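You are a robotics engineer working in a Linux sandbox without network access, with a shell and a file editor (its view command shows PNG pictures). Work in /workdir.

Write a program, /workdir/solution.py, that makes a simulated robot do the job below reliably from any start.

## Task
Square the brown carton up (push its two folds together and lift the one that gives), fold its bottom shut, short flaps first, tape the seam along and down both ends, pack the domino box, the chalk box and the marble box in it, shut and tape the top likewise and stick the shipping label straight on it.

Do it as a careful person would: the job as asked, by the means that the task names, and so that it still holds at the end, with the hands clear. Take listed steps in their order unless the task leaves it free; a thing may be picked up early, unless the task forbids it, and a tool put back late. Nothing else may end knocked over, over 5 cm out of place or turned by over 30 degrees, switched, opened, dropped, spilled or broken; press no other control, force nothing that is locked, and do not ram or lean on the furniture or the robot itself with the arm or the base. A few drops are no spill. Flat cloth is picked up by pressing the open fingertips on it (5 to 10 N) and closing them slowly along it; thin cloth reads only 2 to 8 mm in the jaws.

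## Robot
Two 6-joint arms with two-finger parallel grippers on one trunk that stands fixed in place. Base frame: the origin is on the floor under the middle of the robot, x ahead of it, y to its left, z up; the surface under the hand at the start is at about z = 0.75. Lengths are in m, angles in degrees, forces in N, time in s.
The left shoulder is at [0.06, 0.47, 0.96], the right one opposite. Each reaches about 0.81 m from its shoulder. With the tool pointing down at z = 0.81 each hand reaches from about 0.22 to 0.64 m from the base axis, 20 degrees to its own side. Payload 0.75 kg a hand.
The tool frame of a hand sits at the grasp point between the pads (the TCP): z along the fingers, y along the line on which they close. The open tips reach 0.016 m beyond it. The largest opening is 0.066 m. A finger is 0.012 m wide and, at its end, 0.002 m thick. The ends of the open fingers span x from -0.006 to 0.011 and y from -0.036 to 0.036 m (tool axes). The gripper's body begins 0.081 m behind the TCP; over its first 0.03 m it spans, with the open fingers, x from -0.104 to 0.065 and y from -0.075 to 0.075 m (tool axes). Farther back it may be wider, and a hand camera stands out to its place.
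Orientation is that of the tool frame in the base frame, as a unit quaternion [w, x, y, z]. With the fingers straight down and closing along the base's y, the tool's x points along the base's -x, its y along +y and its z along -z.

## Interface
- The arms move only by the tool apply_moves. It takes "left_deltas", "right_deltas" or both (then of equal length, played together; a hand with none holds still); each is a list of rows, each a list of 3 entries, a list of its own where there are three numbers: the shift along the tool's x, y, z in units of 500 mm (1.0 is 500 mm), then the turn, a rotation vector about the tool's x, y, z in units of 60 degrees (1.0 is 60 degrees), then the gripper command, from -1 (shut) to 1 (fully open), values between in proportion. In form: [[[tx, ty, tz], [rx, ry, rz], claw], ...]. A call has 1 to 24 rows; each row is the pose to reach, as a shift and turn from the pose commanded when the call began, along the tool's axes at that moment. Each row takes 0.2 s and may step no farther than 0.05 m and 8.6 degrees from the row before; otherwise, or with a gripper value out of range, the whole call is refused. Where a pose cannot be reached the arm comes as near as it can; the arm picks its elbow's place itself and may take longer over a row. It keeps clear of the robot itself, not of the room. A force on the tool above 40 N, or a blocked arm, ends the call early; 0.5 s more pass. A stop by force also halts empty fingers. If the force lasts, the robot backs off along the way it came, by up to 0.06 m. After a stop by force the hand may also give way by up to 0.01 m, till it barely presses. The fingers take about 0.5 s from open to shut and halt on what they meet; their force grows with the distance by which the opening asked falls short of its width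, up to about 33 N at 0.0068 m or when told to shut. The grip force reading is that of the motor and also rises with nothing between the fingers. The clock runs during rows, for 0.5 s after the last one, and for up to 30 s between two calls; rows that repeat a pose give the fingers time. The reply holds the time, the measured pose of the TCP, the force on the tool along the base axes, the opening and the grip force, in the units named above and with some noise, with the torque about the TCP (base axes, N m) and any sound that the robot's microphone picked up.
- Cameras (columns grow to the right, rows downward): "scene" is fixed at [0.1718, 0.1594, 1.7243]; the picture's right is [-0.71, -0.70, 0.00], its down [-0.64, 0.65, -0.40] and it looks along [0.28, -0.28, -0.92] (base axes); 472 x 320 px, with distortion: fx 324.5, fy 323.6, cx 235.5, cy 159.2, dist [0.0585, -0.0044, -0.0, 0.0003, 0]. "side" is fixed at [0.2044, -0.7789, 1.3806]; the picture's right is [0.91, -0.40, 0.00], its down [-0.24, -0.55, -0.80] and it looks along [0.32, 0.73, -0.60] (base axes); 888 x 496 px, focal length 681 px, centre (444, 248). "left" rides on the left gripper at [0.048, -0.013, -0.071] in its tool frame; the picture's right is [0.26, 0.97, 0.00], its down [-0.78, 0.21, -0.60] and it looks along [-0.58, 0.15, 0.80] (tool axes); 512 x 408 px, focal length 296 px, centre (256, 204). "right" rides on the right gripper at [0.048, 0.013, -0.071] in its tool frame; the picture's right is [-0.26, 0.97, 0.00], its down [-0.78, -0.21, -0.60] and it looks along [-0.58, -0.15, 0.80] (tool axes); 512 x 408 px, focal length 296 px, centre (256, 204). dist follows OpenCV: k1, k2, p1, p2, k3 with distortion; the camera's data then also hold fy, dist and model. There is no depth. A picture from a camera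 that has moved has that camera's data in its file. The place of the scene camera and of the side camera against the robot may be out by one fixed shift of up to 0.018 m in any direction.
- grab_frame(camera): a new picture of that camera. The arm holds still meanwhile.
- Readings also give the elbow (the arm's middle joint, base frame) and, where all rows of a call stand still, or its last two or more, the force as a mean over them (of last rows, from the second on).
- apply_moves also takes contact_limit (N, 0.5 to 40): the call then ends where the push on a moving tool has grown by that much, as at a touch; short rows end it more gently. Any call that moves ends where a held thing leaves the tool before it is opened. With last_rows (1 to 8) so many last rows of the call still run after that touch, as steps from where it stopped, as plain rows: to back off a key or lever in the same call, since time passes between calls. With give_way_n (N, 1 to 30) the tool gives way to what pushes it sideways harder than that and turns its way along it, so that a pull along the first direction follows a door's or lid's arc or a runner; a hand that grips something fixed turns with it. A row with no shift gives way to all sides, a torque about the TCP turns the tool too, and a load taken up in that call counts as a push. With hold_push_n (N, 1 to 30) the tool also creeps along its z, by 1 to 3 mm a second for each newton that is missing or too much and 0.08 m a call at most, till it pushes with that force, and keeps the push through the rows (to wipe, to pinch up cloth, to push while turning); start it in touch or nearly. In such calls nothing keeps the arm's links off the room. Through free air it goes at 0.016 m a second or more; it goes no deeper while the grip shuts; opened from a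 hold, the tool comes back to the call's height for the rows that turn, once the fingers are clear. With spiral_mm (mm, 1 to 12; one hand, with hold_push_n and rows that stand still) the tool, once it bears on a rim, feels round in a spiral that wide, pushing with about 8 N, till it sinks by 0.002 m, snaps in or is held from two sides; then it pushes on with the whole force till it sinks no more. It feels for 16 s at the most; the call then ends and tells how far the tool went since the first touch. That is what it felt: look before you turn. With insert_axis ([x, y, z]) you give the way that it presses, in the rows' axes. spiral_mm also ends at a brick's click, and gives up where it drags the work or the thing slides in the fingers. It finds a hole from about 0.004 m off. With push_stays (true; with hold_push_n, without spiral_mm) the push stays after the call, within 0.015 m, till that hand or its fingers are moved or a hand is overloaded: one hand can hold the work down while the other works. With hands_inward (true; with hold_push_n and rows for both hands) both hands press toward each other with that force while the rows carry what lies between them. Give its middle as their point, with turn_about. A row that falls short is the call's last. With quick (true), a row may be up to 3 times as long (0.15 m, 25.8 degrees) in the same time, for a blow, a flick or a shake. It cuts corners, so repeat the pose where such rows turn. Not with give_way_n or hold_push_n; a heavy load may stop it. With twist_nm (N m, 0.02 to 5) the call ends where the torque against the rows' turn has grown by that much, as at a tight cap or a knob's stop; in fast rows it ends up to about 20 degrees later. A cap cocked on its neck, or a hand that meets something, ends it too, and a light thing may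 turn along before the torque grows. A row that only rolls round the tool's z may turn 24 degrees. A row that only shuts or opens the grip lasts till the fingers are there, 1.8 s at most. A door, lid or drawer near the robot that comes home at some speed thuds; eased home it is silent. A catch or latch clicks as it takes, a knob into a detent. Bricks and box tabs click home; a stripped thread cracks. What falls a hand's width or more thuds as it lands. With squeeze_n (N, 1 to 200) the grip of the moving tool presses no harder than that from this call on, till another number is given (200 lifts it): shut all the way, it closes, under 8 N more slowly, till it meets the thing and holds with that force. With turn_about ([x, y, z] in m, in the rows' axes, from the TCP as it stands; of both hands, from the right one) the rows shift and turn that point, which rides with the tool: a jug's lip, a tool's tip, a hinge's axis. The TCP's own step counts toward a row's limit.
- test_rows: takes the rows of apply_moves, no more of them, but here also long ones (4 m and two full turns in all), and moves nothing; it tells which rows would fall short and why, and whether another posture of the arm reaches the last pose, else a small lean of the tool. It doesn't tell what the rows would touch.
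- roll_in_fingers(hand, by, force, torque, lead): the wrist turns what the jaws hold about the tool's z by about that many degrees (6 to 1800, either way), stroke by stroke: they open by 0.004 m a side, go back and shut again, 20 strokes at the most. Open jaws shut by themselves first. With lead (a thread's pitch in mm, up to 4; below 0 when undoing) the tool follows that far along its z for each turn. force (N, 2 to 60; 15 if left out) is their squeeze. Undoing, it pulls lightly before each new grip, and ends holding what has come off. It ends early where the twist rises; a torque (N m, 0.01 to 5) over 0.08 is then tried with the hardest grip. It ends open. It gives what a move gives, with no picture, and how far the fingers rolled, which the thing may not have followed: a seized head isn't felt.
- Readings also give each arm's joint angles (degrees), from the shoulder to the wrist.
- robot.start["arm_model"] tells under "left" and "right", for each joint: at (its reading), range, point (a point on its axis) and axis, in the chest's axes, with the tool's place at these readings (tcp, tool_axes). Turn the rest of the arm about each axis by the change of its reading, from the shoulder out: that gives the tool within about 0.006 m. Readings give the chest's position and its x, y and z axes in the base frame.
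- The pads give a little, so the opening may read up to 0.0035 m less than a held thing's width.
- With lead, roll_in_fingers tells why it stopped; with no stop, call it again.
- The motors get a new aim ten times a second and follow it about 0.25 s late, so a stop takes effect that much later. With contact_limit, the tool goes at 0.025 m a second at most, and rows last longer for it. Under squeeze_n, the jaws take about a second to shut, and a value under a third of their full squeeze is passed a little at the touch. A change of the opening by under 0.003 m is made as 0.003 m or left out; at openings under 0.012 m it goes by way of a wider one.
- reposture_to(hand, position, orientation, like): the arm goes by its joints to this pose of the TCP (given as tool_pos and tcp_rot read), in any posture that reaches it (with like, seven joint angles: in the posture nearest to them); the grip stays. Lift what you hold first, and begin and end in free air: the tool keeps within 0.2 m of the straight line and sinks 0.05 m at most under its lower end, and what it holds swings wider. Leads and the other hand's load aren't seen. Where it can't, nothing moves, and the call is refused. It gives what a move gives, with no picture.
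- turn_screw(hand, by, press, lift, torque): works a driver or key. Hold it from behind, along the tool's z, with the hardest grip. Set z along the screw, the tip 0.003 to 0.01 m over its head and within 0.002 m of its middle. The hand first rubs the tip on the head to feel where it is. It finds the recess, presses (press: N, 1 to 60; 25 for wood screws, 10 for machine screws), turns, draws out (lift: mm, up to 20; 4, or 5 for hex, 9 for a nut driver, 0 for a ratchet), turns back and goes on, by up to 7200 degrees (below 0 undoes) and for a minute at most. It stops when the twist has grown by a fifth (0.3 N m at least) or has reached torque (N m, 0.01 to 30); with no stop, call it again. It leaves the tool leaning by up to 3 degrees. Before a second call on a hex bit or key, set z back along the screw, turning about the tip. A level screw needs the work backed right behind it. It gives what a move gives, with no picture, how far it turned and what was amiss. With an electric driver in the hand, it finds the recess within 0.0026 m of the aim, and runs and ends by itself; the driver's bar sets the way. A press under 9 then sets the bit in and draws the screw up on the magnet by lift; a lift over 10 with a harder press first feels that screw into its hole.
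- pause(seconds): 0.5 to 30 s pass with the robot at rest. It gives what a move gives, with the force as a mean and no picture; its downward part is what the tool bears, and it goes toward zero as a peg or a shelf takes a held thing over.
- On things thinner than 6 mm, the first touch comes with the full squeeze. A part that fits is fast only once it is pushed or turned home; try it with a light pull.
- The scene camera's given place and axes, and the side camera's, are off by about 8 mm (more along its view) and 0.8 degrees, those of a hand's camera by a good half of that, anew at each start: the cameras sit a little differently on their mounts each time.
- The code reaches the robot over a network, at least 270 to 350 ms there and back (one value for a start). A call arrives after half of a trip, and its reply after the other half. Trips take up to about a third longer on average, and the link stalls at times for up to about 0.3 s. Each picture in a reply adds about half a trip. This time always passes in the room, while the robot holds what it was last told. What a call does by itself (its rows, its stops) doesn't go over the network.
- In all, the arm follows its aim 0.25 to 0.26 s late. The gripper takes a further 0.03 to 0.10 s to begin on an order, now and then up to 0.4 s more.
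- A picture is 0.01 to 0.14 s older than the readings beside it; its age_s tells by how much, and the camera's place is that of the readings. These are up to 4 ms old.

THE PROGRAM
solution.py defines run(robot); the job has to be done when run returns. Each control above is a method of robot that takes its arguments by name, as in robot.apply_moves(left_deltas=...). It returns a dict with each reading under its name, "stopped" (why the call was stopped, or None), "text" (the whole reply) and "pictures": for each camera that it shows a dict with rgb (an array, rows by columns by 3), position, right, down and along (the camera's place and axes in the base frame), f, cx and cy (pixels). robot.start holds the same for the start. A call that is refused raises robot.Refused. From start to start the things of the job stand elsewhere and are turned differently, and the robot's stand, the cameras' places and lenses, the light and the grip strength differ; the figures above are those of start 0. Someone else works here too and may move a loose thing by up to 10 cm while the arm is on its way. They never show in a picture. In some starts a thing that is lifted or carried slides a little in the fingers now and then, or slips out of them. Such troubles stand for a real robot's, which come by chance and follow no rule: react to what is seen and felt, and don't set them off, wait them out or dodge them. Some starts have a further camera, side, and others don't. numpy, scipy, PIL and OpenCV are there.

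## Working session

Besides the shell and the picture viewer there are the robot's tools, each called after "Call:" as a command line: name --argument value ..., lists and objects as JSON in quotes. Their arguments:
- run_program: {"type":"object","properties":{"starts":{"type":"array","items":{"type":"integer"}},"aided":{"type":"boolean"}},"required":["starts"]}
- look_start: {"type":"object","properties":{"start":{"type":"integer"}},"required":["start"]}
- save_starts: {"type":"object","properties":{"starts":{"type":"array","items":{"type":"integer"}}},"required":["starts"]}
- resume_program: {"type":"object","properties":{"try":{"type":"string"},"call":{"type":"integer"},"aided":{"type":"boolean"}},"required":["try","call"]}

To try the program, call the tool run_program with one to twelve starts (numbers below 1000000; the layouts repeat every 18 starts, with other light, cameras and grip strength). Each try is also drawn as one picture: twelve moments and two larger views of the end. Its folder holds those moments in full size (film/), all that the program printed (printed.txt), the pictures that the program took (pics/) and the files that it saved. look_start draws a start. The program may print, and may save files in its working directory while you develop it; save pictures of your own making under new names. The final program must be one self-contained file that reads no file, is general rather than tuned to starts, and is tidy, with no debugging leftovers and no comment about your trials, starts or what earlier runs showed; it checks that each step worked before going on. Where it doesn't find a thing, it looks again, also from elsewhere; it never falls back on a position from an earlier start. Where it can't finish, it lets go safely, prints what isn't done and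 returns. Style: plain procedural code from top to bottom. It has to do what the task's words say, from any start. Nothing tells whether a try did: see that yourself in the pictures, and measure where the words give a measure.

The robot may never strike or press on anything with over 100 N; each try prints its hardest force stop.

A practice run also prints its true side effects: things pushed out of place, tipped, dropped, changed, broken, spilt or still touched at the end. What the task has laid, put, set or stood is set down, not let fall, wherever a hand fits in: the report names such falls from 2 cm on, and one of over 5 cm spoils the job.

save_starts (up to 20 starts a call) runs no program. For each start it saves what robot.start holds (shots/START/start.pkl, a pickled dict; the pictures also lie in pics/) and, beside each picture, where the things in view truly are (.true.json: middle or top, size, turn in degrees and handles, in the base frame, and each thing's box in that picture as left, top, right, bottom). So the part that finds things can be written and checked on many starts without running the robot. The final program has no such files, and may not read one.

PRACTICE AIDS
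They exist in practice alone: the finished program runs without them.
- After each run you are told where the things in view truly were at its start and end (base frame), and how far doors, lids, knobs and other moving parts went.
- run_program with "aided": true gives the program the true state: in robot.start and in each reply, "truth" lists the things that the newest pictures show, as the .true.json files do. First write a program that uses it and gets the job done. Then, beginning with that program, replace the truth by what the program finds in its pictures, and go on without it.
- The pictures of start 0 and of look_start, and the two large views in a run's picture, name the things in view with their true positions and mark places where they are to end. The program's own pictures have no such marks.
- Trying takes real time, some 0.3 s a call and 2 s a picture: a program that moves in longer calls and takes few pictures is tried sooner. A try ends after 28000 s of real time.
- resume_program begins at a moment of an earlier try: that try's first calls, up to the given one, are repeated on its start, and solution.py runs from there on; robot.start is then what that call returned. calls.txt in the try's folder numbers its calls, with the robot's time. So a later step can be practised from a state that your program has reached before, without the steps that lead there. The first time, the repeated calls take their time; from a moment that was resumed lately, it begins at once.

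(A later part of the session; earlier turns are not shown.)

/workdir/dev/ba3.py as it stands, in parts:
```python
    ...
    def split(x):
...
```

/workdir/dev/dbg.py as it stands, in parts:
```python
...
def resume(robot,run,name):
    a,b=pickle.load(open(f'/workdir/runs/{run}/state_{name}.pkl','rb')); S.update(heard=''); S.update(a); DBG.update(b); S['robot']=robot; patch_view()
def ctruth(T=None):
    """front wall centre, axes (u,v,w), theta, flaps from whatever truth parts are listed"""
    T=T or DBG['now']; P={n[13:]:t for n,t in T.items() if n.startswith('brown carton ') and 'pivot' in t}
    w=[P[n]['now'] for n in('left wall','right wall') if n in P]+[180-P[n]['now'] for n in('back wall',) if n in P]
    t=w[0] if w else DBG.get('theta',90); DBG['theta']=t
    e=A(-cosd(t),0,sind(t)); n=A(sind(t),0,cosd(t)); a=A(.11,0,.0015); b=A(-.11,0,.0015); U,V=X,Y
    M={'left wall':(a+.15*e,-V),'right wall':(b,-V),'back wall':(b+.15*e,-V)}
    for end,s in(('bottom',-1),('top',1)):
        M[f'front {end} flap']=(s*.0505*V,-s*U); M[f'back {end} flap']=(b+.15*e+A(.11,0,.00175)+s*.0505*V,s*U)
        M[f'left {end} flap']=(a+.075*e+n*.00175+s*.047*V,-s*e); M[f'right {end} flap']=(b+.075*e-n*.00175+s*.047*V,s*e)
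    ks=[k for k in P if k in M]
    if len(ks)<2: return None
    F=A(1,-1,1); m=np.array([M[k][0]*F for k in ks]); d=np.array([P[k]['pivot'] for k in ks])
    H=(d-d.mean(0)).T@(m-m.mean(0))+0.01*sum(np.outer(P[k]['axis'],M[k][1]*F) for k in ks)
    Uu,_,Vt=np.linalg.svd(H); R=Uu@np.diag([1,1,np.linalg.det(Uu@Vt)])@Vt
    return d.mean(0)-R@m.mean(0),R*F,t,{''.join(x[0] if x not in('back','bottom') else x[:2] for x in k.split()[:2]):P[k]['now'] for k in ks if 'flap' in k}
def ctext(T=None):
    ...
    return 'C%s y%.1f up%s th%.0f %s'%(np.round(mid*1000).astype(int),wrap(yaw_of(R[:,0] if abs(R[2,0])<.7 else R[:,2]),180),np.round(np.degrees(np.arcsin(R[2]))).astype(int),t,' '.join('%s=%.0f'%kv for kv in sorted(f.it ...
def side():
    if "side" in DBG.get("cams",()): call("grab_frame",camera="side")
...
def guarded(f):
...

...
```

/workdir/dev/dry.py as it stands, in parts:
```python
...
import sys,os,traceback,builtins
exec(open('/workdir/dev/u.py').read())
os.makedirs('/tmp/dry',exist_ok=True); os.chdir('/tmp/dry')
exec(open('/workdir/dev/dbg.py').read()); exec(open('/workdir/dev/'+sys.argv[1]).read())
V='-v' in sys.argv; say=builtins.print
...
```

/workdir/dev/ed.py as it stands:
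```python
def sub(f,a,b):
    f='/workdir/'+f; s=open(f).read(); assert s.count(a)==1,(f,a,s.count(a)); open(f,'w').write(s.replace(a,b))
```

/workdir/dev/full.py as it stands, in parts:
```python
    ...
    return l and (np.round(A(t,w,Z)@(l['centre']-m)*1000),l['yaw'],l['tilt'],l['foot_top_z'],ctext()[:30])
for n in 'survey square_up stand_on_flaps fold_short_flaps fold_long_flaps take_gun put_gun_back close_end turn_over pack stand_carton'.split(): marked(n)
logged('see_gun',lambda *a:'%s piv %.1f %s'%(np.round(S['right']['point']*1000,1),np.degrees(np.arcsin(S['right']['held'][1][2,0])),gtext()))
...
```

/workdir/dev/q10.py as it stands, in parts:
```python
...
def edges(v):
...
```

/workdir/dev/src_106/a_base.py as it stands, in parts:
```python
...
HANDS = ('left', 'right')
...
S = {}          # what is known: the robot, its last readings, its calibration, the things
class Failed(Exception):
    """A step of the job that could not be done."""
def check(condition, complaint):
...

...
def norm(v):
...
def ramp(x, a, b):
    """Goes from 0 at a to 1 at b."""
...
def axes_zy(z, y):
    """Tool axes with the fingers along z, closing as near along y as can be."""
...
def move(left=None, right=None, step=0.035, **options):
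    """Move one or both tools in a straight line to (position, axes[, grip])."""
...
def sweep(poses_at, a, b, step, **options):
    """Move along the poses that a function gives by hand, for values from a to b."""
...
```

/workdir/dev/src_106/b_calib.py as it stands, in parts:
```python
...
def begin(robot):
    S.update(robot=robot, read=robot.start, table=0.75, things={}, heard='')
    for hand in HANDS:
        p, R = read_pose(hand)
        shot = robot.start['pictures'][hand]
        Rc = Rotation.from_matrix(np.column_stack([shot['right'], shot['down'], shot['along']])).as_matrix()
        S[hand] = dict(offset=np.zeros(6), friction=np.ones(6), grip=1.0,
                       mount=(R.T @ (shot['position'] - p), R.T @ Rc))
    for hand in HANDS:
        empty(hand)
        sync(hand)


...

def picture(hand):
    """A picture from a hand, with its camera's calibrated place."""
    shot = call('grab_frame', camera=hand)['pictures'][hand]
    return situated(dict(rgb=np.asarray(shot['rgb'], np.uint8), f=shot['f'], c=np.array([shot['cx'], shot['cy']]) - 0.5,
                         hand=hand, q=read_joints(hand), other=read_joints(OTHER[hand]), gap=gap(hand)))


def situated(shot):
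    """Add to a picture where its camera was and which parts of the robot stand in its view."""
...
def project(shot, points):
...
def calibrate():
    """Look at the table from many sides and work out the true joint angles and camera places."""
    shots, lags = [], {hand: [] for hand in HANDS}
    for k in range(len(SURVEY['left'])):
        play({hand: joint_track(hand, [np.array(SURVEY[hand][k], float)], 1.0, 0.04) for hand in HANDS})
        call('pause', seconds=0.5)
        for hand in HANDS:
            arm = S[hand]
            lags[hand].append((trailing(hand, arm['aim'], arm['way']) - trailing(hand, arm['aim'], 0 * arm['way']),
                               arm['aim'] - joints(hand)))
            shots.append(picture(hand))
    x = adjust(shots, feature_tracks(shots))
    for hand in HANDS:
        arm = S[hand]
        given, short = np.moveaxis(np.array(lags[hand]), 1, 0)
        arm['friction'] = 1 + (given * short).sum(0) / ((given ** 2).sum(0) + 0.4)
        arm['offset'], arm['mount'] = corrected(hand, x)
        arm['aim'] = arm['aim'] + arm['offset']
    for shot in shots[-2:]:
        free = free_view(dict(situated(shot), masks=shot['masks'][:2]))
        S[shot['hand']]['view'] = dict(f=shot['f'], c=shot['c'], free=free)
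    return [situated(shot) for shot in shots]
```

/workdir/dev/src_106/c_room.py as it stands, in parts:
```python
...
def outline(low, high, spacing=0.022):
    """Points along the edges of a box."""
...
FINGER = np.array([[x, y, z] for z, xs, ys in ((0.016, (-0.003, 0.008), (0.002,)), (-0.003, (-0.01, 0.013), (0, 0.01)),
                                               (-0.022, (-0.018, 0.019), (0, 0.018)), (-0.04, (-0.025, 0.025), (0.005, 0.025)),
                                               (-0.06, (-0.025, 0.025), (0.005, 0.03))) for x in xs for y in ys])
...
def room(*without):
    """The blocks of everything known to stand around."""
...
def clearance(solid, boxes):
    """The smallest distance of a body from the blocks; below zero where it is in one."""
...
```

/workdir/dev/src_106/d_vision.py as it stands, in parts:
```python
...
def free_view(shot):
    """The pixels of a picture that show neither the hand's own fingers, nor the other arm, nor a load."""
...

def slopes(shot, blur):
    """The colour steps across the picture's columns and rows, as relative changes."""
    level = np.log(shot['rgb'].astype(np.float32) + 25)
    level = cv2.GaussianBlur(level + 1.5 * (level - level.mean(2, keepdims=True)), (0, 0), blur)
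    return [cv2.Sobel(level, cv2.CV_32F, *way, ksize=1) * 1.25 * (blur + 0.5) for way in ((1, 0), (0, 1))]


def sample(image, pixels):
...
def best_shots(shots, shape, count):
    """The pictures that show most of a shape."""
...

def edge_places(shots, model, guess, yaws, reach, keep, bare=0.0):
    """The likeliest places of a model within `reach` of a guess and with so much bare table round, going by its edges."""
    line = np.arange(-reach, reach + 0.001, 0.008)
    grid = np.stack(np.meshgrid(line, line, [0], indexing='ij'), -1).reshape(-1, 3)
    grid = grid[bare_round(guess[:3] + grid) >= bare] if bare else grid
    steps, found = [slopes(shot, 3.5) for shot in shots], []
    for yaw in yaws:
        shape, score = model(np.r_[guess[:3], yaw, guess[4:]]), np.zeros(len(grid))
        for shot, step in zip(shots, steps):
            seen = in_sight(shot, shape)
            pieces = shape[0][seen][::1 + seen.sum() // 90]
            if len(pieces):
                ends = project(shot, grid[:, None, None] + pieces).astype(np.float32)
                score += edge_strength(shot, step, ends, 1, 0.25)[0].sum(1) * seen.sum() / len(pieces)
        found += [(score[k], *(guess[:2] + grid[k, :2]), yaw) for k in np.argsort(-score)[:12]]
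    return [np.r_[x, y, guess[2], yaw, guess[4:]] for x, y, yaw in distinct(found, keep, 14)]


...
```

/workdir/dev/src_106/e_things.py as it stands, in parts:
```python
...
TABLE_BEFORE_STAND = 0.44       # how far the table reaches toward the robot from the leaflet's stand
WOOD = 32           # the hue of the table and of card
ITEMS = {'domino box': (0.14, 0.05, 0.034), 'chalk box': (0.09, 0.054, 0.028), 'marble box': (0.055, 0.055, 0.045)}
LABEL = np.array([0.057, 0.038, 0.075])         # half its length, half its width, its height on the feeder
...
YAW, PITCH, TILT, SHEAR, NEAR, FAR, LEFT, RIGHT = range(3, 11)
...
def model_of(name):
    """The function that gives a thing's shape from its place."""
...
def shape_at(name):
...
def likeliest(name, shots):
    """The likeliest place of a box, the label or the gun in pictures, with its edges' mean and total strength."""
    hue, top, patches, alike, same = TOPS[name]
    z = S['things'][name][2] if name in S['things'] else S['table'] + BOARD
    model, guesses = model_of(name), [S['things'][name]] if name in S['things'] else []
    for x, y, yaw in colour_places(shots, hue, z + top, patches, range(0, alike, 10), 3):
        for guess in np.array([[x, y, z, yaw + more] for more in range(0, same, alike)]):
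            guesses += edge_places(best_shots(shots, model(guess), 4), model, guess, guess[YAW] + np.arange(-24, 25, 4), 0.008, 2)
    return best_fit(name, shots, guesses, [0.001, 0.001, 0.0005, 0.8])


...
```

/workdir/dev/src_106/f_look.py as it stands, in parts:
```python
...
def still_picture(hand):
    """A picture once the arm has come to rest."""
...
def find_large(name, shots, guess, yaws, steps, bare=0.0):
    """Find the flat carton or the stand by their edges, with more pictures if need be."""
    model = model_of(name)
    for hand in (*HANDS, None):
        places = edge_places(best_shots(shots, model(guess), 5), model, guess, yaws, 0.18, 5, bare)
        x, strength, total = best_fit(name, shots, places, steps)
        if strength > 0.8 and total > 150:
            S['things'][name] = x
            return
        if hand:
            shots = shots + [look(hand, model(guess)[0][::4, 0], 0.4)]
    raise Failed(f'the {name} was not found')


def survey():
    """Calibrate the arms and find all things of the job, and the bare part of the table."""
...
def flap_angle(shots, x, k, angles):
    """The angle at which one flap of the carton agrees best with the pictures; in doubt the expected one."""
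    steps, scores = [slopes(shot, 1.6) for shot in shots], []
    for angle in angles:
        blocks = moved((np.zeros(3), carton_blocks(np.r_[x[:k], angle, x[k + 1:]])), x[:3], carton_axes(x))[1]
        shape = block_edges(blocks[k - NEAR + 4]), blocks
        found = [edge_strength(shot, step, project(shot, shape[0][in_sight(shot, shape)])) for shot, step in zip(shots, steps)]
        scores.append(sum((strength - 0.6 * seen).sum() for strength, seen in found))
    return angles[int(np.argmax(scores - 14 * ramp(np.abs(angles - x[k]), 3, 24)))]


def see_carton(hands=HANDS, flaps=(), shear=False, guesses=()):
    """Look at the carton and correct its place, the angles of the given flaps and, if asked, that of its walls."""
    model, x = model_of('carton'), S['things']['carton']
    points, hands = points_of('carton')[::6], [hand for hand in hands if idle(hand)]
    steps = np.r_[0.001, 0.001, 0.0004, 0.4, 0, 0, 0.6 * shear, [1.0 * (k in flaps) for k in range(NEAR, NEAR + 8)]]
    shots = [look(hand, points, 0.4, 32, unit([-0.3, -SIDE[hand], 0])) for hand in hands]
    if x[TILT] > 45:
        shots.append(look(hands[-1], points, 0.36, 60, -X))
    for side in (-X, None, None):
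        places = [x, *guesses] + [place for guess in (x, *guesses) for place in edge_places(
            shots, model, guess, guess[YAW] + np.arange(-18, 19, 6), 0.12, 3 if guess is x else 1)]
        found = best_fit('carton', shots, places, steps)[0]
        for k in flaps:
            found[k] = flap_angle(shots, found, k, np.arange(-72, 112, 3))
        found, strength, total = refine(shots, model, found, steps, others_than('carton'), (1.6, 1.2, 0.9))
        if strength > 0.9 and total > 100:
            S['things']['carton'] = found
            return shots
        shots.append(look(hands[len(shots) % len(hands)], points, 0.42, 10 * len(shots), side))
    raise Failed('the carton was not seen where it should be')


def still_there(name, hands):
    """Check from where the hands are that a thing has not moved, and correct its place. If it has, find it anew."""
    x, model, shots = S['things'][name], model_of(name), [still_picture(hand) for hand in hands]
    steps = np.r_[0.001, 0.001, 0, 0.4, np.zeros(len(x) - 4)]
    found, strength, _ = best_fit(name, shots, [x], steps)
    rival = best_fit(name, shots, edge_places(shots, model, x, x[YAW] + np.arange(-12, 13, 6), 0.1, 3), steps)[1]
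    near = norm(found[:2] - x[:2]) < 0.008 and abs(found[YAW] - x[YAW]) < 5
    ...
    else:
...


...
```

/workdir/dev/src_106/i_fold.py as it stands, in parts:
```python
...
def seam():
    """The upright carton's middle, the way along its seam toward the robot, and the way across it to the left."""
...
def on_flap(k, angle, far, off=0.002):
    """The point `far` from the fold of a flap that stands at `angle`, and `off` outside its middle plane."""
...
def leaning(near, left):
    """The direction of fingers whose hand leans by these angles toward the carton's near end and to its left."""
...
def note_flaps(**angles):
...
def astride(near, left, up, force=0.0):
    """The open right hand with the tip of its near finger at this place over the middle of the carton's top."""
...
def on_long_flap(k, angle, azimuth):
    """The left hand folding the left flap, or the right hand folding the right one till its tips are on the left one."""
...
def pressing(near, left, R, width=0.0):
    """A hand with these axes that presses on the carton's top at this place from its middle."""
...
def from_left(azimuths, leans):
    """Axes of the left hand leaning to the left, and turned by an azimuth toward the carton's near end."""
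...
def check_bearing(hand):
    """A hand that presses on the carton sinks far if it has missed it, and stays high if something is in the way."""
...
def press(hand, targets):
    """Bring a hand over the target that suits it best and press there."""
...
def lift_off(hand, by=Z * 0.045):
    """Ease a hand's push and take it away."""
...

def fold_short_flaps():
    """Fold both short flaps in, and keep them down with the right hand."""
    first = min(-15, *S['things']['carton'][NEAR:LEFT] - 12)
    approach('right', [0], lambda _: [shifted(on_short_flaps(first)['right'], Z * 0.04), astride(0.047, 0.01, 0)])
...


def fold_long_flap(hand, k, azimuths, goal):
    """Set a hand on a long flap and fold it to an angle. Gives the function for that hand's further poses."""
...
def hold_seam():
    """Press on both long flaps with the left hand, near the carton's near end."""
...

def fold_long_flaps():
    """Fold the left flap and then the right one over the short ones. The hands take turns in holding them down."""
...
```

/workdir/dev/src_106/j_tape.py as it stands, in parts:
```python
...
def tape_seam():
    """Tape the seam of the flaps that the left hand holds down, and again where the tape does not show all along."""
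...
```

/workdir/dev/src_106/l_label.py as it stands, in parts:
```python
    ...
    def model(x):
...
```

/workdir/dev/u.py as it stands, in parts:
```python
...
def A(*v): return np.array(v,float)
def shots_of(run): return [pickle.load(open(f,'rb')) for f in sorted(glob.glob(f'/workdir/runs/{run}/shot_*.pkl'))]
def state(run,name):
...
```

```bash
cd /workdir && cat > dev/p10.py <<'E'
exec(open('dev/ed.py').read())
# white balance
sub('src/b_calib.py',"S[hand] = dict(offset=np.zeros(6), friction=np.ones(6), grip=1.0,","S[hand] = dict(offset=np.zeros(6), friction=np.ones(6), gain=np.ones(3), grip=1.0,")
sub('src/b_calib.py','''    return situated(dict(rgb=np.asarray(shot['rgb'], np.uint8), f=shot['f'], c=np.array([shot['cx'], shot['cy']]) - 0.5,
''','''    return situated(dict(rgb=balanced(hand, shot['rgb']), f=shot['f'], c=np.array([shot['cx'], shot['cy']]) - 0.5,
''')
sub('src/b_calib.py','''def picture(hand):
''','''def balanced(hand, rgb):
    return np.clip(np.round(rgb * S[hand]['gain']), 0, 255).astype(np.uint8)


def colour_gain(shots):
    """The factors that take a camera's colour cast away: they give wood and card in front of the robot their usual tone."""
    spots = list(product(np.arange(0.3, 0.55, 0.01), np.arange(-0.38, 0, 0.01), [S['table']]))
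    colours = np.vstack([sample(shot['rgb'], project(shot, spots)) for shot in shots]).astype(float)
    colours = colours[(colours[:, 0] > np.maximum(1.08 * colours[:, 2], 70)) & (colours.max(1) < 250)]
    return WOOD_TONE / np.median(colours / colours[:, 1:2], 0) if len(colours) > 100 else np.ones(3)


def picture(hand):
''')
sub('src/b_calib.py','''        arm['aim'] = arm['aim'] + arm['offset']
    for shot in shots[-2:]:
        free = free_view(dict(situated(shot), masks=shot['masks'][:2]))
        S[shot['hand']]['view'] = dict(f=shot['f'], c=shot['c'], free=free)
    return [situated(shot) for shot in shots]''','''        arm['aim'] = arm['aim'] + arm['offset']
        arm['gain'] = colour_gain([shot for shot in shots if shot['hand'] == hand])
    shots = [situated(dict(shot, rgb=balanced(shot['hand'], shot['rgb']))) for shot in shots]
    for shot in shots[-2:]:
        S[shot['hand']]['view'] = dict(f=shot['f'], c=shot['c'], free=free_view(dict(shot, masks=shot['masks'][:2])))
    return shots''')
sub('src/e_things.py','''WOOD = 32           # the hue of the table and of card
''','''WOOD, WOOD_TONE = 32, np.array([1.18, 1, 0.76])       # the hue of the table and of card, and their red, green and blue
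''')
# card-only edges
sub('src/d_vision.py','''def slopes(shot, blur):
    """The colour steps across the picture's columns and rows, as relative changes."""
    level = np.log(shot['rgb'].astype(np.float32) + 25)
    level = cv2.GaussianBlur(level + 1.5 * (level - level.mean(2, keepdims=True)), (0, 0), blur)
    return [cv2.Sobel(level, cv2.CV_32F, *way, ksize=1) * 1.25 * (blur + 0.5) for way in ((1, 0), (0, 1))]
''','''def near_card(shot):
    """The pixels of a picture that have the colour of card, or lie beside such."""
    red, green, blue = np.moveaxis(cv2.blur(shot['rgb'], (3, 3)).astype(np.float32), 2, 0)
    card = (red > 1.15 * blue + 5) & (red > 0.97 * green) & (green > blue)
    return cv2.dilate(cv2.erode(card.astype(np.uint8), np.ones((3, 3))), np.ones((13, 13)))


def slopes(shot, blur, card=False):
    """The colour steps across the picture's columns and rows, as relative changes; if asked, only those at card."""
    level = np.log(shot['rgb'].astype(np.float32) + 25)
    level = cv2.GaussianBlur(level + 1.5 * (level - level.mean(2, keepdims=True)), (0, 0), blur)
    scale = 1.25 * (blur + 0.5) * (near_card(shot)[..., None].astype(np.float32) if card else 1)
    return [cv2.Sobel(level, cv2.CV_32F, *way, ksize=1) * scale for way in ((1, 0), (0, 1))]
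''')
sub('src/d_vision.py','''def edge_places(shots, model, guess, yaws, reach, keep, bare=0.0):
    """The likeliest places of a model within `reach` of a guess and with so much bare table round, going by its edges."""
''','''def edge_places(shots, name, guess, yaws, reach, keep, bare=0.0):
    """The likeliest places of a thing within `reach` of a guess and with so much bare table round, going by its edges."""
''')
sub('src/d_vision.py',"steps, found = [slopes(shot, 3.5) for shot in shots], []","steps, found = [slopes(shot, 3.5, name == 'carton') for shot in shots], []")
sub('src/d_vision.py',"shape, score = model(np.r_[guess[:3], yaw, guess[4:]]), np.zeros(len(grid))","shape, score = model_of(name)(np.r_[guess[:3], yaw, guess[4:]]), np.zeros(len(grid))")
sub('src/e_things.py',"edge_places(best_shots(shots, model(guess), 4), model, guess,","edge_places(best_shots(shots, model(guess), 4), name, guess,")
sub('src/f_look.py',"edge_places(best_shots(shots, model(guess), 5), model, guess,","edge_places(best_shots(shots, model(guess), 5), name, guess,")
sub('src/f_look.py','''    for side in (-X, None, None):
        places = [x, *guesses] + [place for guess in (x, *guesses) for place in edge_places(
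            shots, model, guess, guess[YAW] + np.arange(-18, 19, 6), 0.12, 3 if guess is x else 1)]
''','''    for side, reach in ((-X, 0.12), (None, 0.2), (None, 0.2), (-X, 0.2)):
        places = [x, *guesses] + [place for guess in (x, *guesses) for place in edge_places(
            shots, 'carton', guess, guess[YAW] + np.arange(-150 * reach, 151 * reach, 6), reach, 3 if guess is x else 1)]
''')
sub('src/f_look.py',"np.arange(-72, 112, 3)","np.arange(-72, 70, 3)")
sub('src/f_look.py',"steps, scores = [slopes(shot, 1.6) for shot in shots], []","steps, scores = [slopes(shot, 1.6, True) for shot in shots], []")
sub('src/f_look.py',"x, model, shots = S['things'][name], model_of(name), [still_picture(hand) for hand in hands]","x, shots = S['things'][name], [still_picture(hand) for hand in hands]")
sub('src/f_look.py',"edge_places(shots, model, x, x[YAW]","edge_places(shots, name, x, x[YAW]")
sub('dev/dbg.py',"S.update(a); DBG.update(b);","S.update(a); [S[h].setdefault('gain',np.ones(3)) for h in HANDS]; DBG.update(b);")
E
python dev/p10.py; grep -n "edge_places" src/*.py dev/mocks.py dev/dry.py | cut -c1-170
cat > dev/q44.py <<'E'
# survey regression: carton place, and the other things, against truth
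exec(open('/workdir/dev/u.py').read())
import time
DBG={}; src=open('dev/dbg.py').read(); exec(src[src.index('def ctruth'):src.index('def side')])
def look(*a,**k): raise Failed('extra look')
for run in sys.argv[1:]:
    D=state(run,'survey1'); old=dict(S['things'])
    shots=[pickle.load(open(f,'rb')) for f in sorted(glob.glob(f'/workdir/runs/{run}/shot_*.pkl'))[:18]]
    for s in shots: s.pop('free',None)
    for h in HANDS: S[h].setdefault('load',None); S[h]['gain']=colour_gain([s for s in shots if s['hand']==h])
    shots=[situated(dict(s,rgb=balanced(s['hand'],s['rgb']))) for s in shots]
    calibrate=lambda: shots
    S['things']={}; S['table']=.75; t=time.time(); note=''
    try: survey()
    except Failed as e: note=str(e)
    print(run,note,' '.join('%s %.0f'%(k[:3],1000*norm(S['things'][k][:2]-old[k][:2])) for k in S['things'] if k in old),'|',np.round(S['things'].get('carton',np.zeros(3))[:2]*1000),ctext(D['T'])[:22],'%.0fs'%(time.time()-t),flush=True)
E
export OMP_NUM_THREADS=1; (python dev/q44.py $(grep -E '^(09[578]|10)' dev/surveys.txt | sed -n '1~2p') > v/o1.txt 2>&1 & python dev/q44.py $(grep -E '^(09[578]|10)' dev/surveys.txt | sed -n '2~2p') > v/o2.txt 2>&1; wait); cat v/o1.txt v/o2.txt
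```

```text
src/d_vision.py:117:def edge_places(shots, name, guess, yaws, reach, keep, bare=0.0):
src/e_things.py:93:            guesses += edge_places(best_shots(shots, model(guess), 4), name, guess, guess[YAW] + np.arange(-24, 25, 4), 0.008, 2)
src/f_look.py:68:        places = edge_places(best_shots(shots, model(guess), 5), name, guess, yaws, 0.18, 5, bare)
src/f_look.py:112:        places = [x, *guesses] + [place for guess in (x, *guesses) for place in edge_places(
src/f_look.py:130:    rival = best_fit(name, shots, edge_places(shots, name, x, x[YAW] + np.arange(-12, 13, 6), 0.1, 3), steps)[1]
095_start8  dom 0 cha 0 mar 0 lab 0 gun 0 sta 0 car 0 | [ 461. -111.] C[ 464 -112  756] y73. 9s
095_start11  dom 0 cha 0 mar 0 lab 0 gun 0 sta 0 car 0 | [ 424. -217.] C[ 423 -215  756] y-81 8s
097_start14  dom 0 cha 0 mar 0 lab 0 gun 0 sta 1 car 0 | [ 370. -214.] C[ 368 -213  756] y-84 9s
097_start16  dom 0 cha 0 mar 0 lab 0 gun 0 sta 0 car 1 | [ 345. -170.] C[ 343 -167  756] y85. 11s
097_start29  dom 0 cha 0 mar 0 lab 0 gun 1 sta 0 car 3 | [ 426. -218.] C[ 423 -215  756] y-81 10s
098_start31  dom 0 cha 0 mar 0 lab 0 gun 0 sta 0 car 0 | [ 419. -216.] C[ 420 -218  756] y-75 10s
098_start37  dom 0 cha 0 mar 0 lab 0 gun 0 sta 0 car 0 | [364. -86.] C[362 -83 756] y-89.6  10s
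098_start42  dom 0 cha 0 mar 0 lab 0 gun 0 sta 0 car 0 | [ 452. -135.] C[ 443 -140  756] y-86 13s
101_start44  dom 0 cha 0 mar 0 lab 0 gun 0 sta 0 car 0 | [ 463. -112.] C[ 464 -112  756] y73. 11s
101_start46  dom 0 cha 0 mar 0 lab 0 gun 0 sta 1 car 2 | [ 429. -153.] C[ 426 -152  756] y72. 11s
101_start49  dom 0 cha 0 mar 0 lab 0 gun 0 sta 0 car 0 | [ 420. -215.] C[ 420 -218  756] y-75 12s
101_start54  dom 0 cha 0 mar 0 lab 0 gun 0 sta 0 car 0 | [ 398. -180.] C[ 403 -173  756] y60. 12s
101_start56  dom 0 cha 0 mar 0 lab 0 gun 0 sta 0 car 0 | [ 427. -202.] C[ 420 -202  756] y74. 11s
101_start59 extra look dom 0 cha 0 lab 3 gun 3 sta 1 car 1 | [ 525. -233.] C[ 532 -236  756] y-60 10s
107_start62  dom 0 cha 0 mar 0 lab 0 gun 0 sta 0 car 0 | [ 459. -115.] C[ 464 -112  756] y73. 12s
107_start64  dom 0 cha 0 mar 0 lab 0 gun 0 sta 0 car 0 | [ 431. -155.] C[ 426 -152  756] y72. 11s
107_start71  dom 0 cha 0 mar 0 lab 0 gun 0 sta 0 car 159 | [ 341. -274.] C[ 345 -271  756] y-83 11s
107_start82  dom 0 cha 0 mar 0 lab 0 gun 0 sta 0 car 0 | [ 431. -154.] C[ 426 -152  756] y72. 12s
095_start10  dom 0 cha 0 mar 0 lab 0 gun 0 sta 0 car 1 | [ 431. -154.] C[ 426 -152  756] y72. 9s
095_start12  dom 0 cha 0 mar 0 lab 1 gun 1 sta 0 car 1 | [ 428. -173.] C[ 427 -167  756] y-87 8s
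097_start15  dom 0 cha 0 mar 0 lab 0 gun 0 sta 0 car 0 | [383. -95.] C[387 -96 756] y74.7 u 9s
098_start25  dom 0 cha 0 mar 0 lab 0 gun 0 sta 0 car 0 | [ 469. -148.] C[ 470 -150  756] y-90 10s
097_start30  dom 0 cha 0 mar 0 lab 0 gun 0 sta 0 car 0 | [ 429. -171.] C[ 427 -167  756] y-87 10s
098_start36  dom 0 cha 0 mar 0 lab 0 gun 0 sta 0 car 0 | [ 398. -179.] C[ 403 -173  756] y60. 10s
098_start40  dom 0 cha 0 mar 0 lab 0 gun 0 sta 0 car 0 | [ 426. -200.] C[ 420 -203  756] y58. 11s
098_start43  dom 0 cha 0 mar 0 lab 0 gun 0 sta 1 car 0 | [ 471. -150.] C[ 470 -150  756] y-90 10s
101_start45  dom 0 cha 0 mar 0 lab 0 gun 0 sta 0 car 0 | [ 399. -184.] C[ 395 -182  757] y74. 12s
101_start47  dom 0 cha 0 mar 0 lab 0 gun 1 sta 0 car 0 | [ 425. -219.] C[ 423 -215  756] y-81 11s
101_start53  dom 0 cha 0 mar 0 lab 0 gun 0 sta 0 car 0 | [ 342. -273.] C[ 345 -271  756] y-83 12s
101_start55  dom 0 cha 0 mar 0 lab 0 gun 0 sta 0 car 0 | [363. -87.] C[362 -83 756] y-89.6  11s
101_start57  dom 0 cha 0 mar 0 lab 1 gun 0 sta 0 car 1 | [ 422. -139.] C[ 418 -132  756] y82. 12s
101_start60  dom 0 cha 0 mar 0 lab 0 gun 0 sta 1 car 1 | [ 446. -134.] C[ 443 -140  756] y-86 11s
107_start63  dom 0 cha 0 mar 0 lab 0 gun 0 sta 0 car 0 | [ 398. -184.] C[ 395 -182  757] y74. 12s
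107_start65  dom 0 cha 0 mar 0 lab 0 gun 0 sta 0 car 0 | [ 425. -219.] C[ 423 -215  756] y-81 11s
107_start77 extra look dom 0 cha 0 lab 0 gun 1 sta 1 car 0 | [ 529. -233.] C[ 532 -236  756] y-60 10s
107_start85  dom 0 cha 0 mar 0 lab 0 gun 0 sta 0 car 0 | [ 418. -218.] C[ 420 -218  756] y-75 12s
```

```bash
cd /workdir && cat > dev/q45.py <<'E'
# flap regression
exec(open('/workdir/dev/u.py').read())
import re
for run in sys.argv[1:]:
    state(run,'survey1'); al=shots_of(run)
    for h in HANDS: S[h]['gain']=colour_gain([s for s in al[:18] if s['hand']==h])
    al={s['n']:s for s in al}
    L=[l for l in open(f'runs/{run}/trace.txt') if l[0].isdigit()]
    groups=[]; cur=[]
    for i,l in enumerate(L):
        if re.search(r'(stand_carton|flare_flaps)>?see_carton',l) and 'reach_for' not in l: cur.append(int(l.split()[0])+2)
        elif cur: groups.append(cur); cur=[]
    out=run
    for g in groups:
        shots=[dict(al[n],rgb=balanced(al[n]['hand'],al[n]['rgb'])) for n in g if n in al]
        if len(shots)<2: continue
        S['things']=dict(shots[0]['things']); x=S['things']['carton']
        if abs(x[TILT])>1 or abs(x[PITCH])>1: continue
        it=iter(shots); look=lambda *a,**k: next(it); idle=lambda h:True
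        try: see_carton(flaps=(NEAR,FAR,LEFT,RIGHT),shear=True)
        except StopIteration: out+=' | more'; continue
        y=S['things']['carton']; T={}; [T.update(s['truth']) for s in shots]
        tr=[]
        for k in range(NEAR,RIGHT+1):
            hinge=on_flap(k,0,0,0); c=[t for n,t in T.items() if 'flap' in n and 'pivot' in t and norm(np.array(t['pivot'])-hinge)<.03]
            tr.append(round(y[k]-c[0]['now']) if c else None)
        out+=' | '+' '.join('?' if v is None else str(v) for v in tr)
    print(out,flush=True)
E
export OMP_NUM_THREADS=1; R=$(ls runs | grep -E '^(098|101|107)'); (python dev/q45.py $(echo "$R" | sed -n '1~2p') > v/o1.txt 2>&1 & python dev/q45.py $(echo "$R"| sed -n '2~2p') > v/o2.txt 2>&1; wait); cat v/o1.txt v/o2.txt
```

```text
098_start25 | 0 -1 -2 1 | 1 -10 0 -1 | -1 -2 0 -2 | -1 -1 0 -2
098_start36 | 2 -1 -1 1 | 1 -1 0 -2 | 0 0 1 -2 | -1 2 0 -1
098_start40 | -2 1 -2 2 | 2 -3 0 -1 | 1 0 -1 -1 | -2 0 0 -2
098_start42 | 0 1 -2 2 | 2 -2 0 0 | -1 1 0 0 | -1 2 0 -1
101_start44 | 1 0 -2 2 | 2 -4 -1 0 | -2 1 0 -1 | -2 2 0 -1
101_start46 | -1 0 0 0 | 0 -1 1 1 | -2 1 -2 0 | -1 0 0 -1
101_start49
101_start54 | -2 0 -2 1 | 1 -1 0 -1 | -1 0 1 -2 | -1 -1 0 -2
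101_start56 | 0 -2 -2 1 | -1 -2 0 -1 | -1 2 0 -1 | -1 -1 1 -1
101_start59 | -1 0 -2 0 | 2 -2 0 0 | -2 0 0 -2 | -2 2 1 -1
107_start62 | 2 0 0 1 | 0 -10 1 0 | 2 3 0 0 | -1 2 1 1
107_start64 | 2 1 0 1
107_start71
107_start82
098_start31 | -2 -1 -2 1
098_start37 | 1 -3 2 -3 | 1 -3 2 -2 | -1 -1 -1 -1 | -1 0 -1 -1
Traceback (most recent call last):
  File "/workdir/dev/q45.py", line 5, in <module>
    state(run,'survey1'); al=shots_of(run)
    ~~~~~^^^^^^^^^^^^^^^
  File "<string>", line 9, in state
FileNotFoundError: [Errno 2] No such file or directory: '/workdir/runs/098_start41/state_survey1.pkl'
```

```bash
cd /workdir && export OMP_NUM_THREADS=1; (python dev/q45.py 098_start43 101_start45 101_start47 101_start53 101_start55 107_start85 > v/o1.txt 2>&1 & python dev/q45.py 101_start57 101_start60 107_start63 107_start65 107_start77 > v/o2.txt 2>&1; wait); cat v/o1.txt v/o2.txt; cat dev/mocks.py dev/dry.py dev/e64.py dev/e72.py
```

```text
098_start43 | 0 0 -2 2 | 5 -12 0 -2 | -1 -2 -1 -2 | -1 -2 -1 -2
101_start45 | 1 -1 -3 -1 | -1 -1 0 -1 | -2 0 -1 -3 | -1 0 -1 -3
101_start47 | -2 0 -2 1 | 1 -1 -1 0 | 0 -1 0 -1 | -2 1 1 -1
101_start53 | -3 5 -3 3 | 1 -2 0 -1 | -3 2 0 -1
101_start55 | 1 -2 0 1 | 2 -2 0 -2 | -1 -2 -1 -1 | 1 -3 -1 -1
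107_start85 | -2 0 -1 1 | 1 2 -1 -1 | -1 0 -4 -1 | -2 -1 27 -1
101_start57 | -1 0 -3 1 | 0 -3 0 -1 | -1 -2 0 -2 | -1 0 0 -1
101_start60 | 0 0 0 1 | 1 -1 1 1 | -1 1 -1 1 | -1 2 -1 1
107_start63 | -1 1 1 0 | 2 -4 2 -1 | -1 0 -1 -1 | -1 -1 -1 -1
107_start65 | 1 -1 -2 2 | -1 -1 0 1 | 1 1 -1 -1 | -2 1 0 -1
107_start77 | 0 0 -2 1 | 2 -3 -1 -1 | 1 -1 0 -2 | -1 0 0 -1
DRY=True
def still_there(name,hands): return True
_gap=gap
def gap(h):
    st=str(traceback.extract_stack())
    if S[h]['grip']>-1 or sys._getframe(1).f_code.co_name in('body','situated'): return _gap(h)
    if 'pick_box' in st or 'set_box' in st:
        f=sys._getframe()
        while f.f_code.co_name not in('pick_box','set_box'): f=f.f_back
        return ITEMS[f.f_locals['name']][1]
    return 0.02 if 'gun' not in S['things'] else 0.003
if 'flare_flaps' in globals():
    _flare=flare_flaps
    def flare_flaps(): _flare(); note_flaps(left=-25,right=-25)
    _set_box=set_box
    def set_box(h,name,grasp,way): say('      ',h,name,np.round(way[-1],3),'lean %.0f'%np.degrees(np.arccos(-grasp[1][2,2])),'camera %.0f'%grasp[1][0,0]); _set_box(h,name,grasp,way)
    _pick=pick_box
    def pick_box(h,name,*a): IGNORE.add(name); return _pick(h,name,*a)
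def seen_grasp(h,name,g): return g
def see_label(*a): return A(0.001,0.003,2)
def taped(): return True
def see_gun(*a): S['right']['shut']=gap('right')
def folds_give(*a): return True
_see=see_carton
def see_carton(hands=HANDS,*a,**k):
    _see([h for h in hands if idle(h)])
    if S['things']['carton'][TILT]>45:
        s=look(hands[-1],points_of('carton')[::6],0.36,60,-X); p,R=forward('right',S['right']['aim']); c=p+R@S['right']['mount'][0]; d=c-S['things']['carton'][:3]
        pass
def see_roller(): S['roller']=(0,0)
# dry.py eN.py run:mark [run:mark ...] [-v] : runs stages() of an experiment on a kinematic mock
import sys,os,traceback,builtins
exec(open('/workdir/dev/u.py').read())
os.makedirs('/tmp/dry',exist_ok=True); os.chdir('/tmp/dry')
exec(open('/workdir/dev/dbg.py').read()); exec(open('/workdir/dev/'+sys.argv[1]).read())
V='-v' in sys.argv; say=builtins.print
def where(): return '>'.join('%s:%d'%(x.name,x.lineno) for x in traceback.extract_stack()[:-2] if x.filename=='<string>' and x.name not in('<module>','follow','move','sweep','shift','swing_joints','stages','travel','move_exactly'))
def play(tracks,**o):
    worst={}; q5=99; lim=99; parts={n:shape_at(n)[1] for n in S['things'] if n!='carton' and n not in IGNORE}; parts['trunk']=TRUNK
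    for k in range(max(map(len,tracks.values()))):
        for h,tr in tracks.items(): S[h]['aim'],S[h]['grip'],S[h]['push']=tr[min(k,len(tr)-1)]
        B={h:body(h,S[h]['aim'],S[h]['grip']) for h in HANDS}
        for h in tracks:
            q=S[h]['aim']; q5=min(q5,abs(q[4])); lim=min(lim,(q-LIMITS[:,0]).min(),(LIMITS[:,1]-q).min(),q[2]-20)
            for n,b in parts.items(): worst[h[0]+':'+n]=min(worst.get(h[0]+':'+n,9),clearance(B[h],b))
        worst['arms']=min(worst.get('arms',9),apart(*B.values()))
    DBG['t']=DBG.get('t',0)+max(map(len,tracks.values()))*.2+1
    bad=' '.join('%s=%.0f'%(k,v*1000) for k,v in worst.items() if v<0.012)+(' q5=%.0f'%q5 if q5<17 and 'travel' not in str(traceback.extract_stack()) else '')+(' lim=%.0f'%lim if lim<6 else '')
    flip=len(tracks)==1 and 'swing_joints' in str(traceback.extract_stack()) and q5<17
    if flip and not V and bad.strip().startswith('q5'): return True
    if 'worst' in DBG:
        for k,v in [(k,v*1000) for k,v in worst.items()]+[('q5',99 if flip else q5),('lim',lim)]:
            if v<DBG['worst'].get(k,(25,))[0]: DBG['worst'][k]=(v,where().split('>')[-1])
    elif bad.strip() or V: say('   ',where(),bad,[np.round(S[h]['aim']).astype(int).tolist() for h in tracks])
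    return True
IGNORE=set()
def call(n,**k): return S['read']
GRASP=float(os.environ.get('GRASP',33))
_move=move
def move(*a,**k):
    S['heard']='rip'; return _move(*a,**k)
def joints(h): return S[h]['aim']
def gap(h): return (S[h]['grip']+1)*.033
def sync(h): pass
def reposture(h,q,c): S[h]["aim"]=q
def picture(h): return None
def see_carton_again(shots): pass
def see_carton(hands=HANDS,*a,**k):
    for hand in hands: look(hand,points_of('carton')[::6],0.4,32,unit([-0.3,-SIDE[hand],0]))
def locate(name,shots): return True
rep=side=scene=mark=lambda *a,**k:None
if os.path.exists('/workdir/dev/mocks.py'): exec(open('/workdir/dev/mocks.py').read())
for arg in sys.argv[2:]:
    if arg[0]=='-': continue
    r,m=arg.split(':'); S.clear(); state(r,m); patch_view(); S['bare']=np.minimum(S['bare'],np.maximum(CELLS[...,0]-S['things']['stand'][0]+TABLE_BEFORE_STAND,0)); S['read']=dict(S.get('read',{}),right_grasp_force=GRASP); DBG['t']=0; t0=time.process_time(); say(r)
    try: stages(); say('    ok, robot time %.0f cpu %.0f'%(DBG['t'],time.process_time()-t0))
    except Failed as e: say('    FAILED',[(x.name,x.lineno) for x in traceback.extract_tb(e.__traceback__)][2:],e)
def stages():
    DBG['worst']={}
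    for n,s in STEPS[1:]: s()
    say('   ',{k:(round(v[0]),v[1]) for k,v in DBG['worst'].items() if v[0]<12})
_route=route
def route(hand,goal,grip,*a):
    r=_route(hand,goal,grip,*a)
    if r is None: say('  NOWAY',hand,np.round(goal),a,where()[-60:])
    return r
def stages():
    DBG['worst']={}
    for n,s in STEPS[1:]: s()
```

```bash
cd /workdir && cat > dev/q46.py <<'E'
exec(open('/workdir/dev/u.py').read())
state('107_start64','fold_short_flaps1'); x=S['things']['carton']
def dense(w):
    f=FINGER+[0,w/2,0]; P=np.vstack([np.linspace(a,b,8) for a in f for b in f if abs(a[2]-b[2])<.021])
    H=np.vstack([outline([-0.017, -0.075, -0.097], [0.017, 0.075, -0.078],.003),outline([0.02, -0.03, -0.092], [0.068, 0.03, -0.068],.003),outline([-0.104, -0.026, -0.14], [-0.035, 0.026, -0.09],.003)])
    return np.vstack([P,P*[1,-1,1],H])
for left in (0.01,0,-0.01,-0.02):
    p,R,*_=astride(0.047,left,-0.0145); P=p+dense(.066)@R.T; out='left %.3f x-axis·w %.2f:'%(left,R[:,0]@seam()[2])
    for a in (42,50,58,66):
        x[LEFT]=a; B=shape_at('carton')[1]; lp,lR,*_=on_long_flap(LEFT,a,33); L=lp+dense(0)@lR.T
        out+='  a%d flap %.0f hand %.0f'%(a,1000*clearance((P,0),[B[6]]),1000*cdist(P,L).min())
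    print(out,' right flap %.0f'%(1000*clearance((P,0),[B[7]])))
E
python dev/q46.py
```

```text
left 0.010 x-axis·w -0.97:  a42 flap 5 hand 24  a50 flap -2 hand 23  a58 flap -2 hand 22  a66 flap -2 hand 21  right flap -2
left 0.000 x-axis·w -0.97:  a42 flap 15 hand 23  a50 flap 6 hand 23  a58 flap -1 hand 22  a66 flap -2 hand 21  right flap -1
left -0.010 x-axis·w -0.97:  a42 flap 21 hand 26  a50 flap 16 hand 22  a58 flap 8 hand 22  a66 flap 1 hand 21  right flap -1
left -0.020 x-axis·w -0.97:  a42 flap 24 hand 32  a50 flap 25 hand 25  a58 flap 17 hand 22  a66 flap 10 hand 21  right flap -1
```

```bash
cd /workdir && cat > dev/p11.py <<'E'
exec(open('dev/ed.py').read())
sub('src/f_look.py','''def see_carton(hands=HANDS, flaps=(), shear=False, guesses=()):''','''def see_carton(hands=HANDS, flaps=(), shear=False, guesses=(), end_on=False):''')
sub('src/f_look.py','''    if x[TILT] > 45:
        shots.append(''','''    if end_on or x[TILT] > 45:
        shots.append(''')
s=open('src/i_fold.py').read()
s=s[:s.index('def fold_long_flaps():')]+'''def fold_left_flap():
    """Fold the left flap over the short ones, which the right hand holds down for as long as it has room."""
    poses_at = fold_long_flap('left', LEFT, (33, 20, 8), 36)
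    sweep(lambda a: dict(poses_at(a), right=astride(0.047, 0.01 - 0.022 * ramp(a, 36, 54), -0.0145, 5.5)), 36, 58, 3, hold=1)
    move(right=astride(0.045, -0.016, 0.01), step=0.006)
    move(right=astride(0.03, -0.018, 0.06), step=0.012)
    move(right=astride(0, -0.02, 0.12))
    sweep(poses_at, 58, 86, 4, hold=1)


def fold_right_flap():
    """Fold the right flap beside the left one. The hands take turns in holding them down."""
    press('right', [pressing(-0.055, 0.035, axes_zy(leaning(-6, left), seam()[2])) for left in (0, -8)])
    lift_off('left')
    press('left', [pressing(0.045, 0.03, R) for R in from_left((25, 12, 38), (48, 40))])
    lift_off('right')
    fold_long_flap('right', RIGHT, (0, -15, 15), 84)
    check_bearing('right')
    note_flaps(right=90)
    lift_off('left')
    hold_seam()
    lift_off('right')


def fold_flaps():
    """Fold what is still open of the carton's upper end, short flaps first, till the left hand holds it all down."""
    left, right = S['things']['carton'][LEFT:RIGHT + 1]
    if min(left, right) > 45:
        hold_seam()
        return note_flaps(left=90, right=90)
    if left > 45:
        fold_long_flap('left', LEFT, (33, 20, 8), 86)
    else:
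        fold_short_flaps()
        fold_left_flap()
    check_bearing('left')
    note_flaps(left=90)
    fold_right_flap()


def shut_flaps():
    """Fold the carton's upper end shut. Where a flap is missed or jams, see how they all stand and go on from there."""
    for tries in range(4):
        try:
            return fold_flaps()
        except Failed:
            for hand in HANDS:
                lift_off(hand, Z * 0.07 if S[hand]['push'].any() else Z * 0.012)
            check(tries < 3, 'the flaps do not fold shut')
            see_carton(flaps=(NEAR, FAR, LEFT, RIGHT), shear=True, end_on=True)
'''
open('src/i_fold.py','w').write(s)
sub('src/j_tape.py','''    fold_short_flaps()
    fold_long_flaps()
    tape_seam()''','''    shut_flaps()
    tape_seam()''')
sub('dev/full.py','fold_short_flaps fold_long_flaps','fold_short_flaps fold_right_flap')
E
python dev/p11.py; cat dev/full.py > dev/e74.py; cat >> dev/e74.py <<'E'
def run(robot):
    resume(robot,'107_start64','fold_short_flaps1'); DBG['quiet']=True
    def part():
        fold_left_flap(); check_bearing('left'); note_flaps(left=90); fold_right_flap()
    guarded(part)
E
bash dev/mk.sh e74.py; cat runs/107_start64/marks.txt; cat dev/sm.sh
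```

```text
survey1 38 t 54 cpu 19
square_up1 113 t 247 cpu 36
stand_carton1 132 t 291 cpu 40
stand_on_flaps1 132 t 291 cpu 40
fold_short_flaps1 141 t 315 cpu 40
failed 150 t 336 cpu 41
#!/bin/bash
# sm.sh NNN : one summary per start
for r in /workdir/runs/$1_start*; do echo "== $(basename $r) $(tail -1 $r/printed.txt | cut -c1-60)"
grep -E 'roll_tape|taped|open_carton|overbend|folds_give|still_there|push_clear|slide_flat|see_label' $r/log.txt | python -c "
import sys,re
o=[]
for l in sys.stdin:
    w=l.split(); n=w[1]
    if n=='roll_tape':
        m=re.search(r'inp(-?\d+).*carton\[([^]]*)\]',l); o.append(('!' if 'False' in l else '')+('(%s|%s)'%(','.join(m.group(2).split()),m.group(1)) if m else '?'))
    elif n in('open_carton','overbend','slide_flat'):
        m=re.search(r' th(\d+)',l); o.append(n[:4]+(m.group(1) if m else ''))
    elif n=='folds_give': o.append('pop' if 'True' in l else 'NOPOP')
    elif n=='taped': o.append('OK;' if 'True' in l else 'UNTAPED;')
    elif n=='see_label': o.append('label'+re.sub(r' +','',l[l.rfind('array(')+6:l.find('C[')])[:32])
    else: o.append(w[0]+':'+' '.join(w[1:3]))
print(' '.join(o))"
done
```

Call:
resume_program --try "107_start64" --call 141 --aided true

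```text
start 64: the program ran to its end; ended at 385 s after 32 calls; force stops 0; side effects: parcel back bottom is still touched; parcel front bottom is still touched; picture: runs/109_start64/film.png
truly, at the start (base frame, m): brown carton middle [0.448, -0.08, 0.752], turned -108.0 degrees; domino box middle [0.368, 0.176, 0.773], turned -87.0 degrees; brown carton inside top [0.406, -0.067, 0.828], turned -108.0 degrees; chalk box middle [0.46, 0.16, 0.77], turned -80.0 degrees; marble box middle [0.454, 0.27, 0.778], turned -76.0 degrees; shipping label middle [0.582, 0.197, 0.831], turned -84.0 degrees; brown carton front bottom flap middle [0.364, -0.053, 0.752], turned to 0.0 degrees (shut 90.0, open 0.0); brown carton left bottom flap middle [0.378, -0.021, 0.758], turned to 0.0 degrees (shut 90.0, open 0.0); brown carton back bottom flap middle [0.319, -0.196, 0.761], turned to 0.0 degrees (shut 90.0, open 0.0); brown carton right bottom flap middle [0.312, -0.231, 0.754], turned to -0.0 degrees (shut 90.0, open 0.0); black packing board middle [0.479, 0.222, 0.753], turned -84.0 degrees; brown carton left wall middle [0.459, -0.047, 0.758], turned to 2.0 degrees (shut 90.0, open 0.0); brown carton back wall middle [0.403, -0.223, 0.761], turned to 178.0 degrees (shut 90.0, open 0.0); brown carton right wall middle [0.393, -0.257, 0.754], turned to 2.0 degrees (shut 90.0, open 0.0); label feeder middle [0.607, 0.2, 0.793], turned -84.0 degrees; brown carton left top flap middle [0.54, -0.072, 0.758], turned to 0.0 degrees (shut 90.0, open 0.0)
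truly, at the end (base frame, m): brown carton middle [0.433, -0.105, 0.876], turned 151.0 degrees; domino box middle [0.368, 0.176, 0.773], turned -87.0 degrees; brown carton inside top [0.396, -0.172, 0.921], turned 151.0 degrees; chalk box middle [0.46, 0.16, 0.77], turned -80.0 degrees; marble box middle [0.454, 0.27, 0.778], turned -76.0 degrees; shipping label middle [0.582, 0.197, 0.831], turned -84.0 degrees; brown carton right bottom flap middle [0.335, -0.137, 0.923], turned to 90.0 degrees (shut 90.0, open 0.0); brown carton right wall middle [0.301, -0.12, 0.876], turned to 92.3 degrees (shut 90.0, open 0.0); brown carton front bottom flap middle [0.415, -0.138, 0.927], turned to 90.3 degrees (shut 90.0, open 0.0); brown carton left bottom flap middle [0.463, -0.21, 0.923], turned to 90.0 degrees (shut 90.0, open 0.0); brown carton back bottom flap middle [0.383, -0.209, 0.927], turned to 90.3 degrees (shut 90.0, open 0.0); brown carton back wall middle [0.365, -0.242, 0.876], turned to 87.7 degrees (shut 90.0, open 0.0); brown carton left wall middle [0.497, -0.227, 0.876], turned to 92.3 degrees (shut 90.0, open 0.0); brown carton right top flap middle [0.301, -0.12, 0.791], turned to -0.1 degrees (shut 90.0, open 0.0); brown carton front top flap middle [0.433, -0.106, 0.788], turned to 2.2 degrees (shut 90.0, open 0.0); brown carton back top flap middle [0.365, -0.242, 0.788], turned to 0.1 degrees (shut 90.0, open 0.0)
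truly, parts that move: brown carton front bottom flap turns from 90 (shut) to 0 (open) degrees: 0 at the start, 0 to 90.3 on the way, 90.3 at the end; brown carton left bottom flap turns from 90 (shut) to 0 (open) degrees: 0 at the start, 0 to 100.8 on the way, 90 at the end; brown carton back bottom flap turns from 90 (shut) to 0 (open) degrees: 0 at the start, -6.3 to 90.3 on the way, 90.3 at the end; brown carton right bottom flap turns from 90 (shut) to 0 (open) degrees: -0 at the start, -0 to 105.1 on the way, 90 at the end; brown carton left wall turns from 90 (shut) to 0 (open) degrees: 2 at the start, 2 to 135 on the way, 92.3 at the end; brown carton back wall turns from 90 (shut) to 0 (open) degrees: 178 at the start, 45 to 178 on the way, 87.7 at the end; brown carton right wall turns from 90 (shut) to 0 (open) degrees: 2 at the start, 2 to 135 on the way, 92.3 at the end; brown carton left top flap turns from 90 (shut) to 0 (open) degrees: 0 at the start, 0 to 0 on the way, 0 at the end
```

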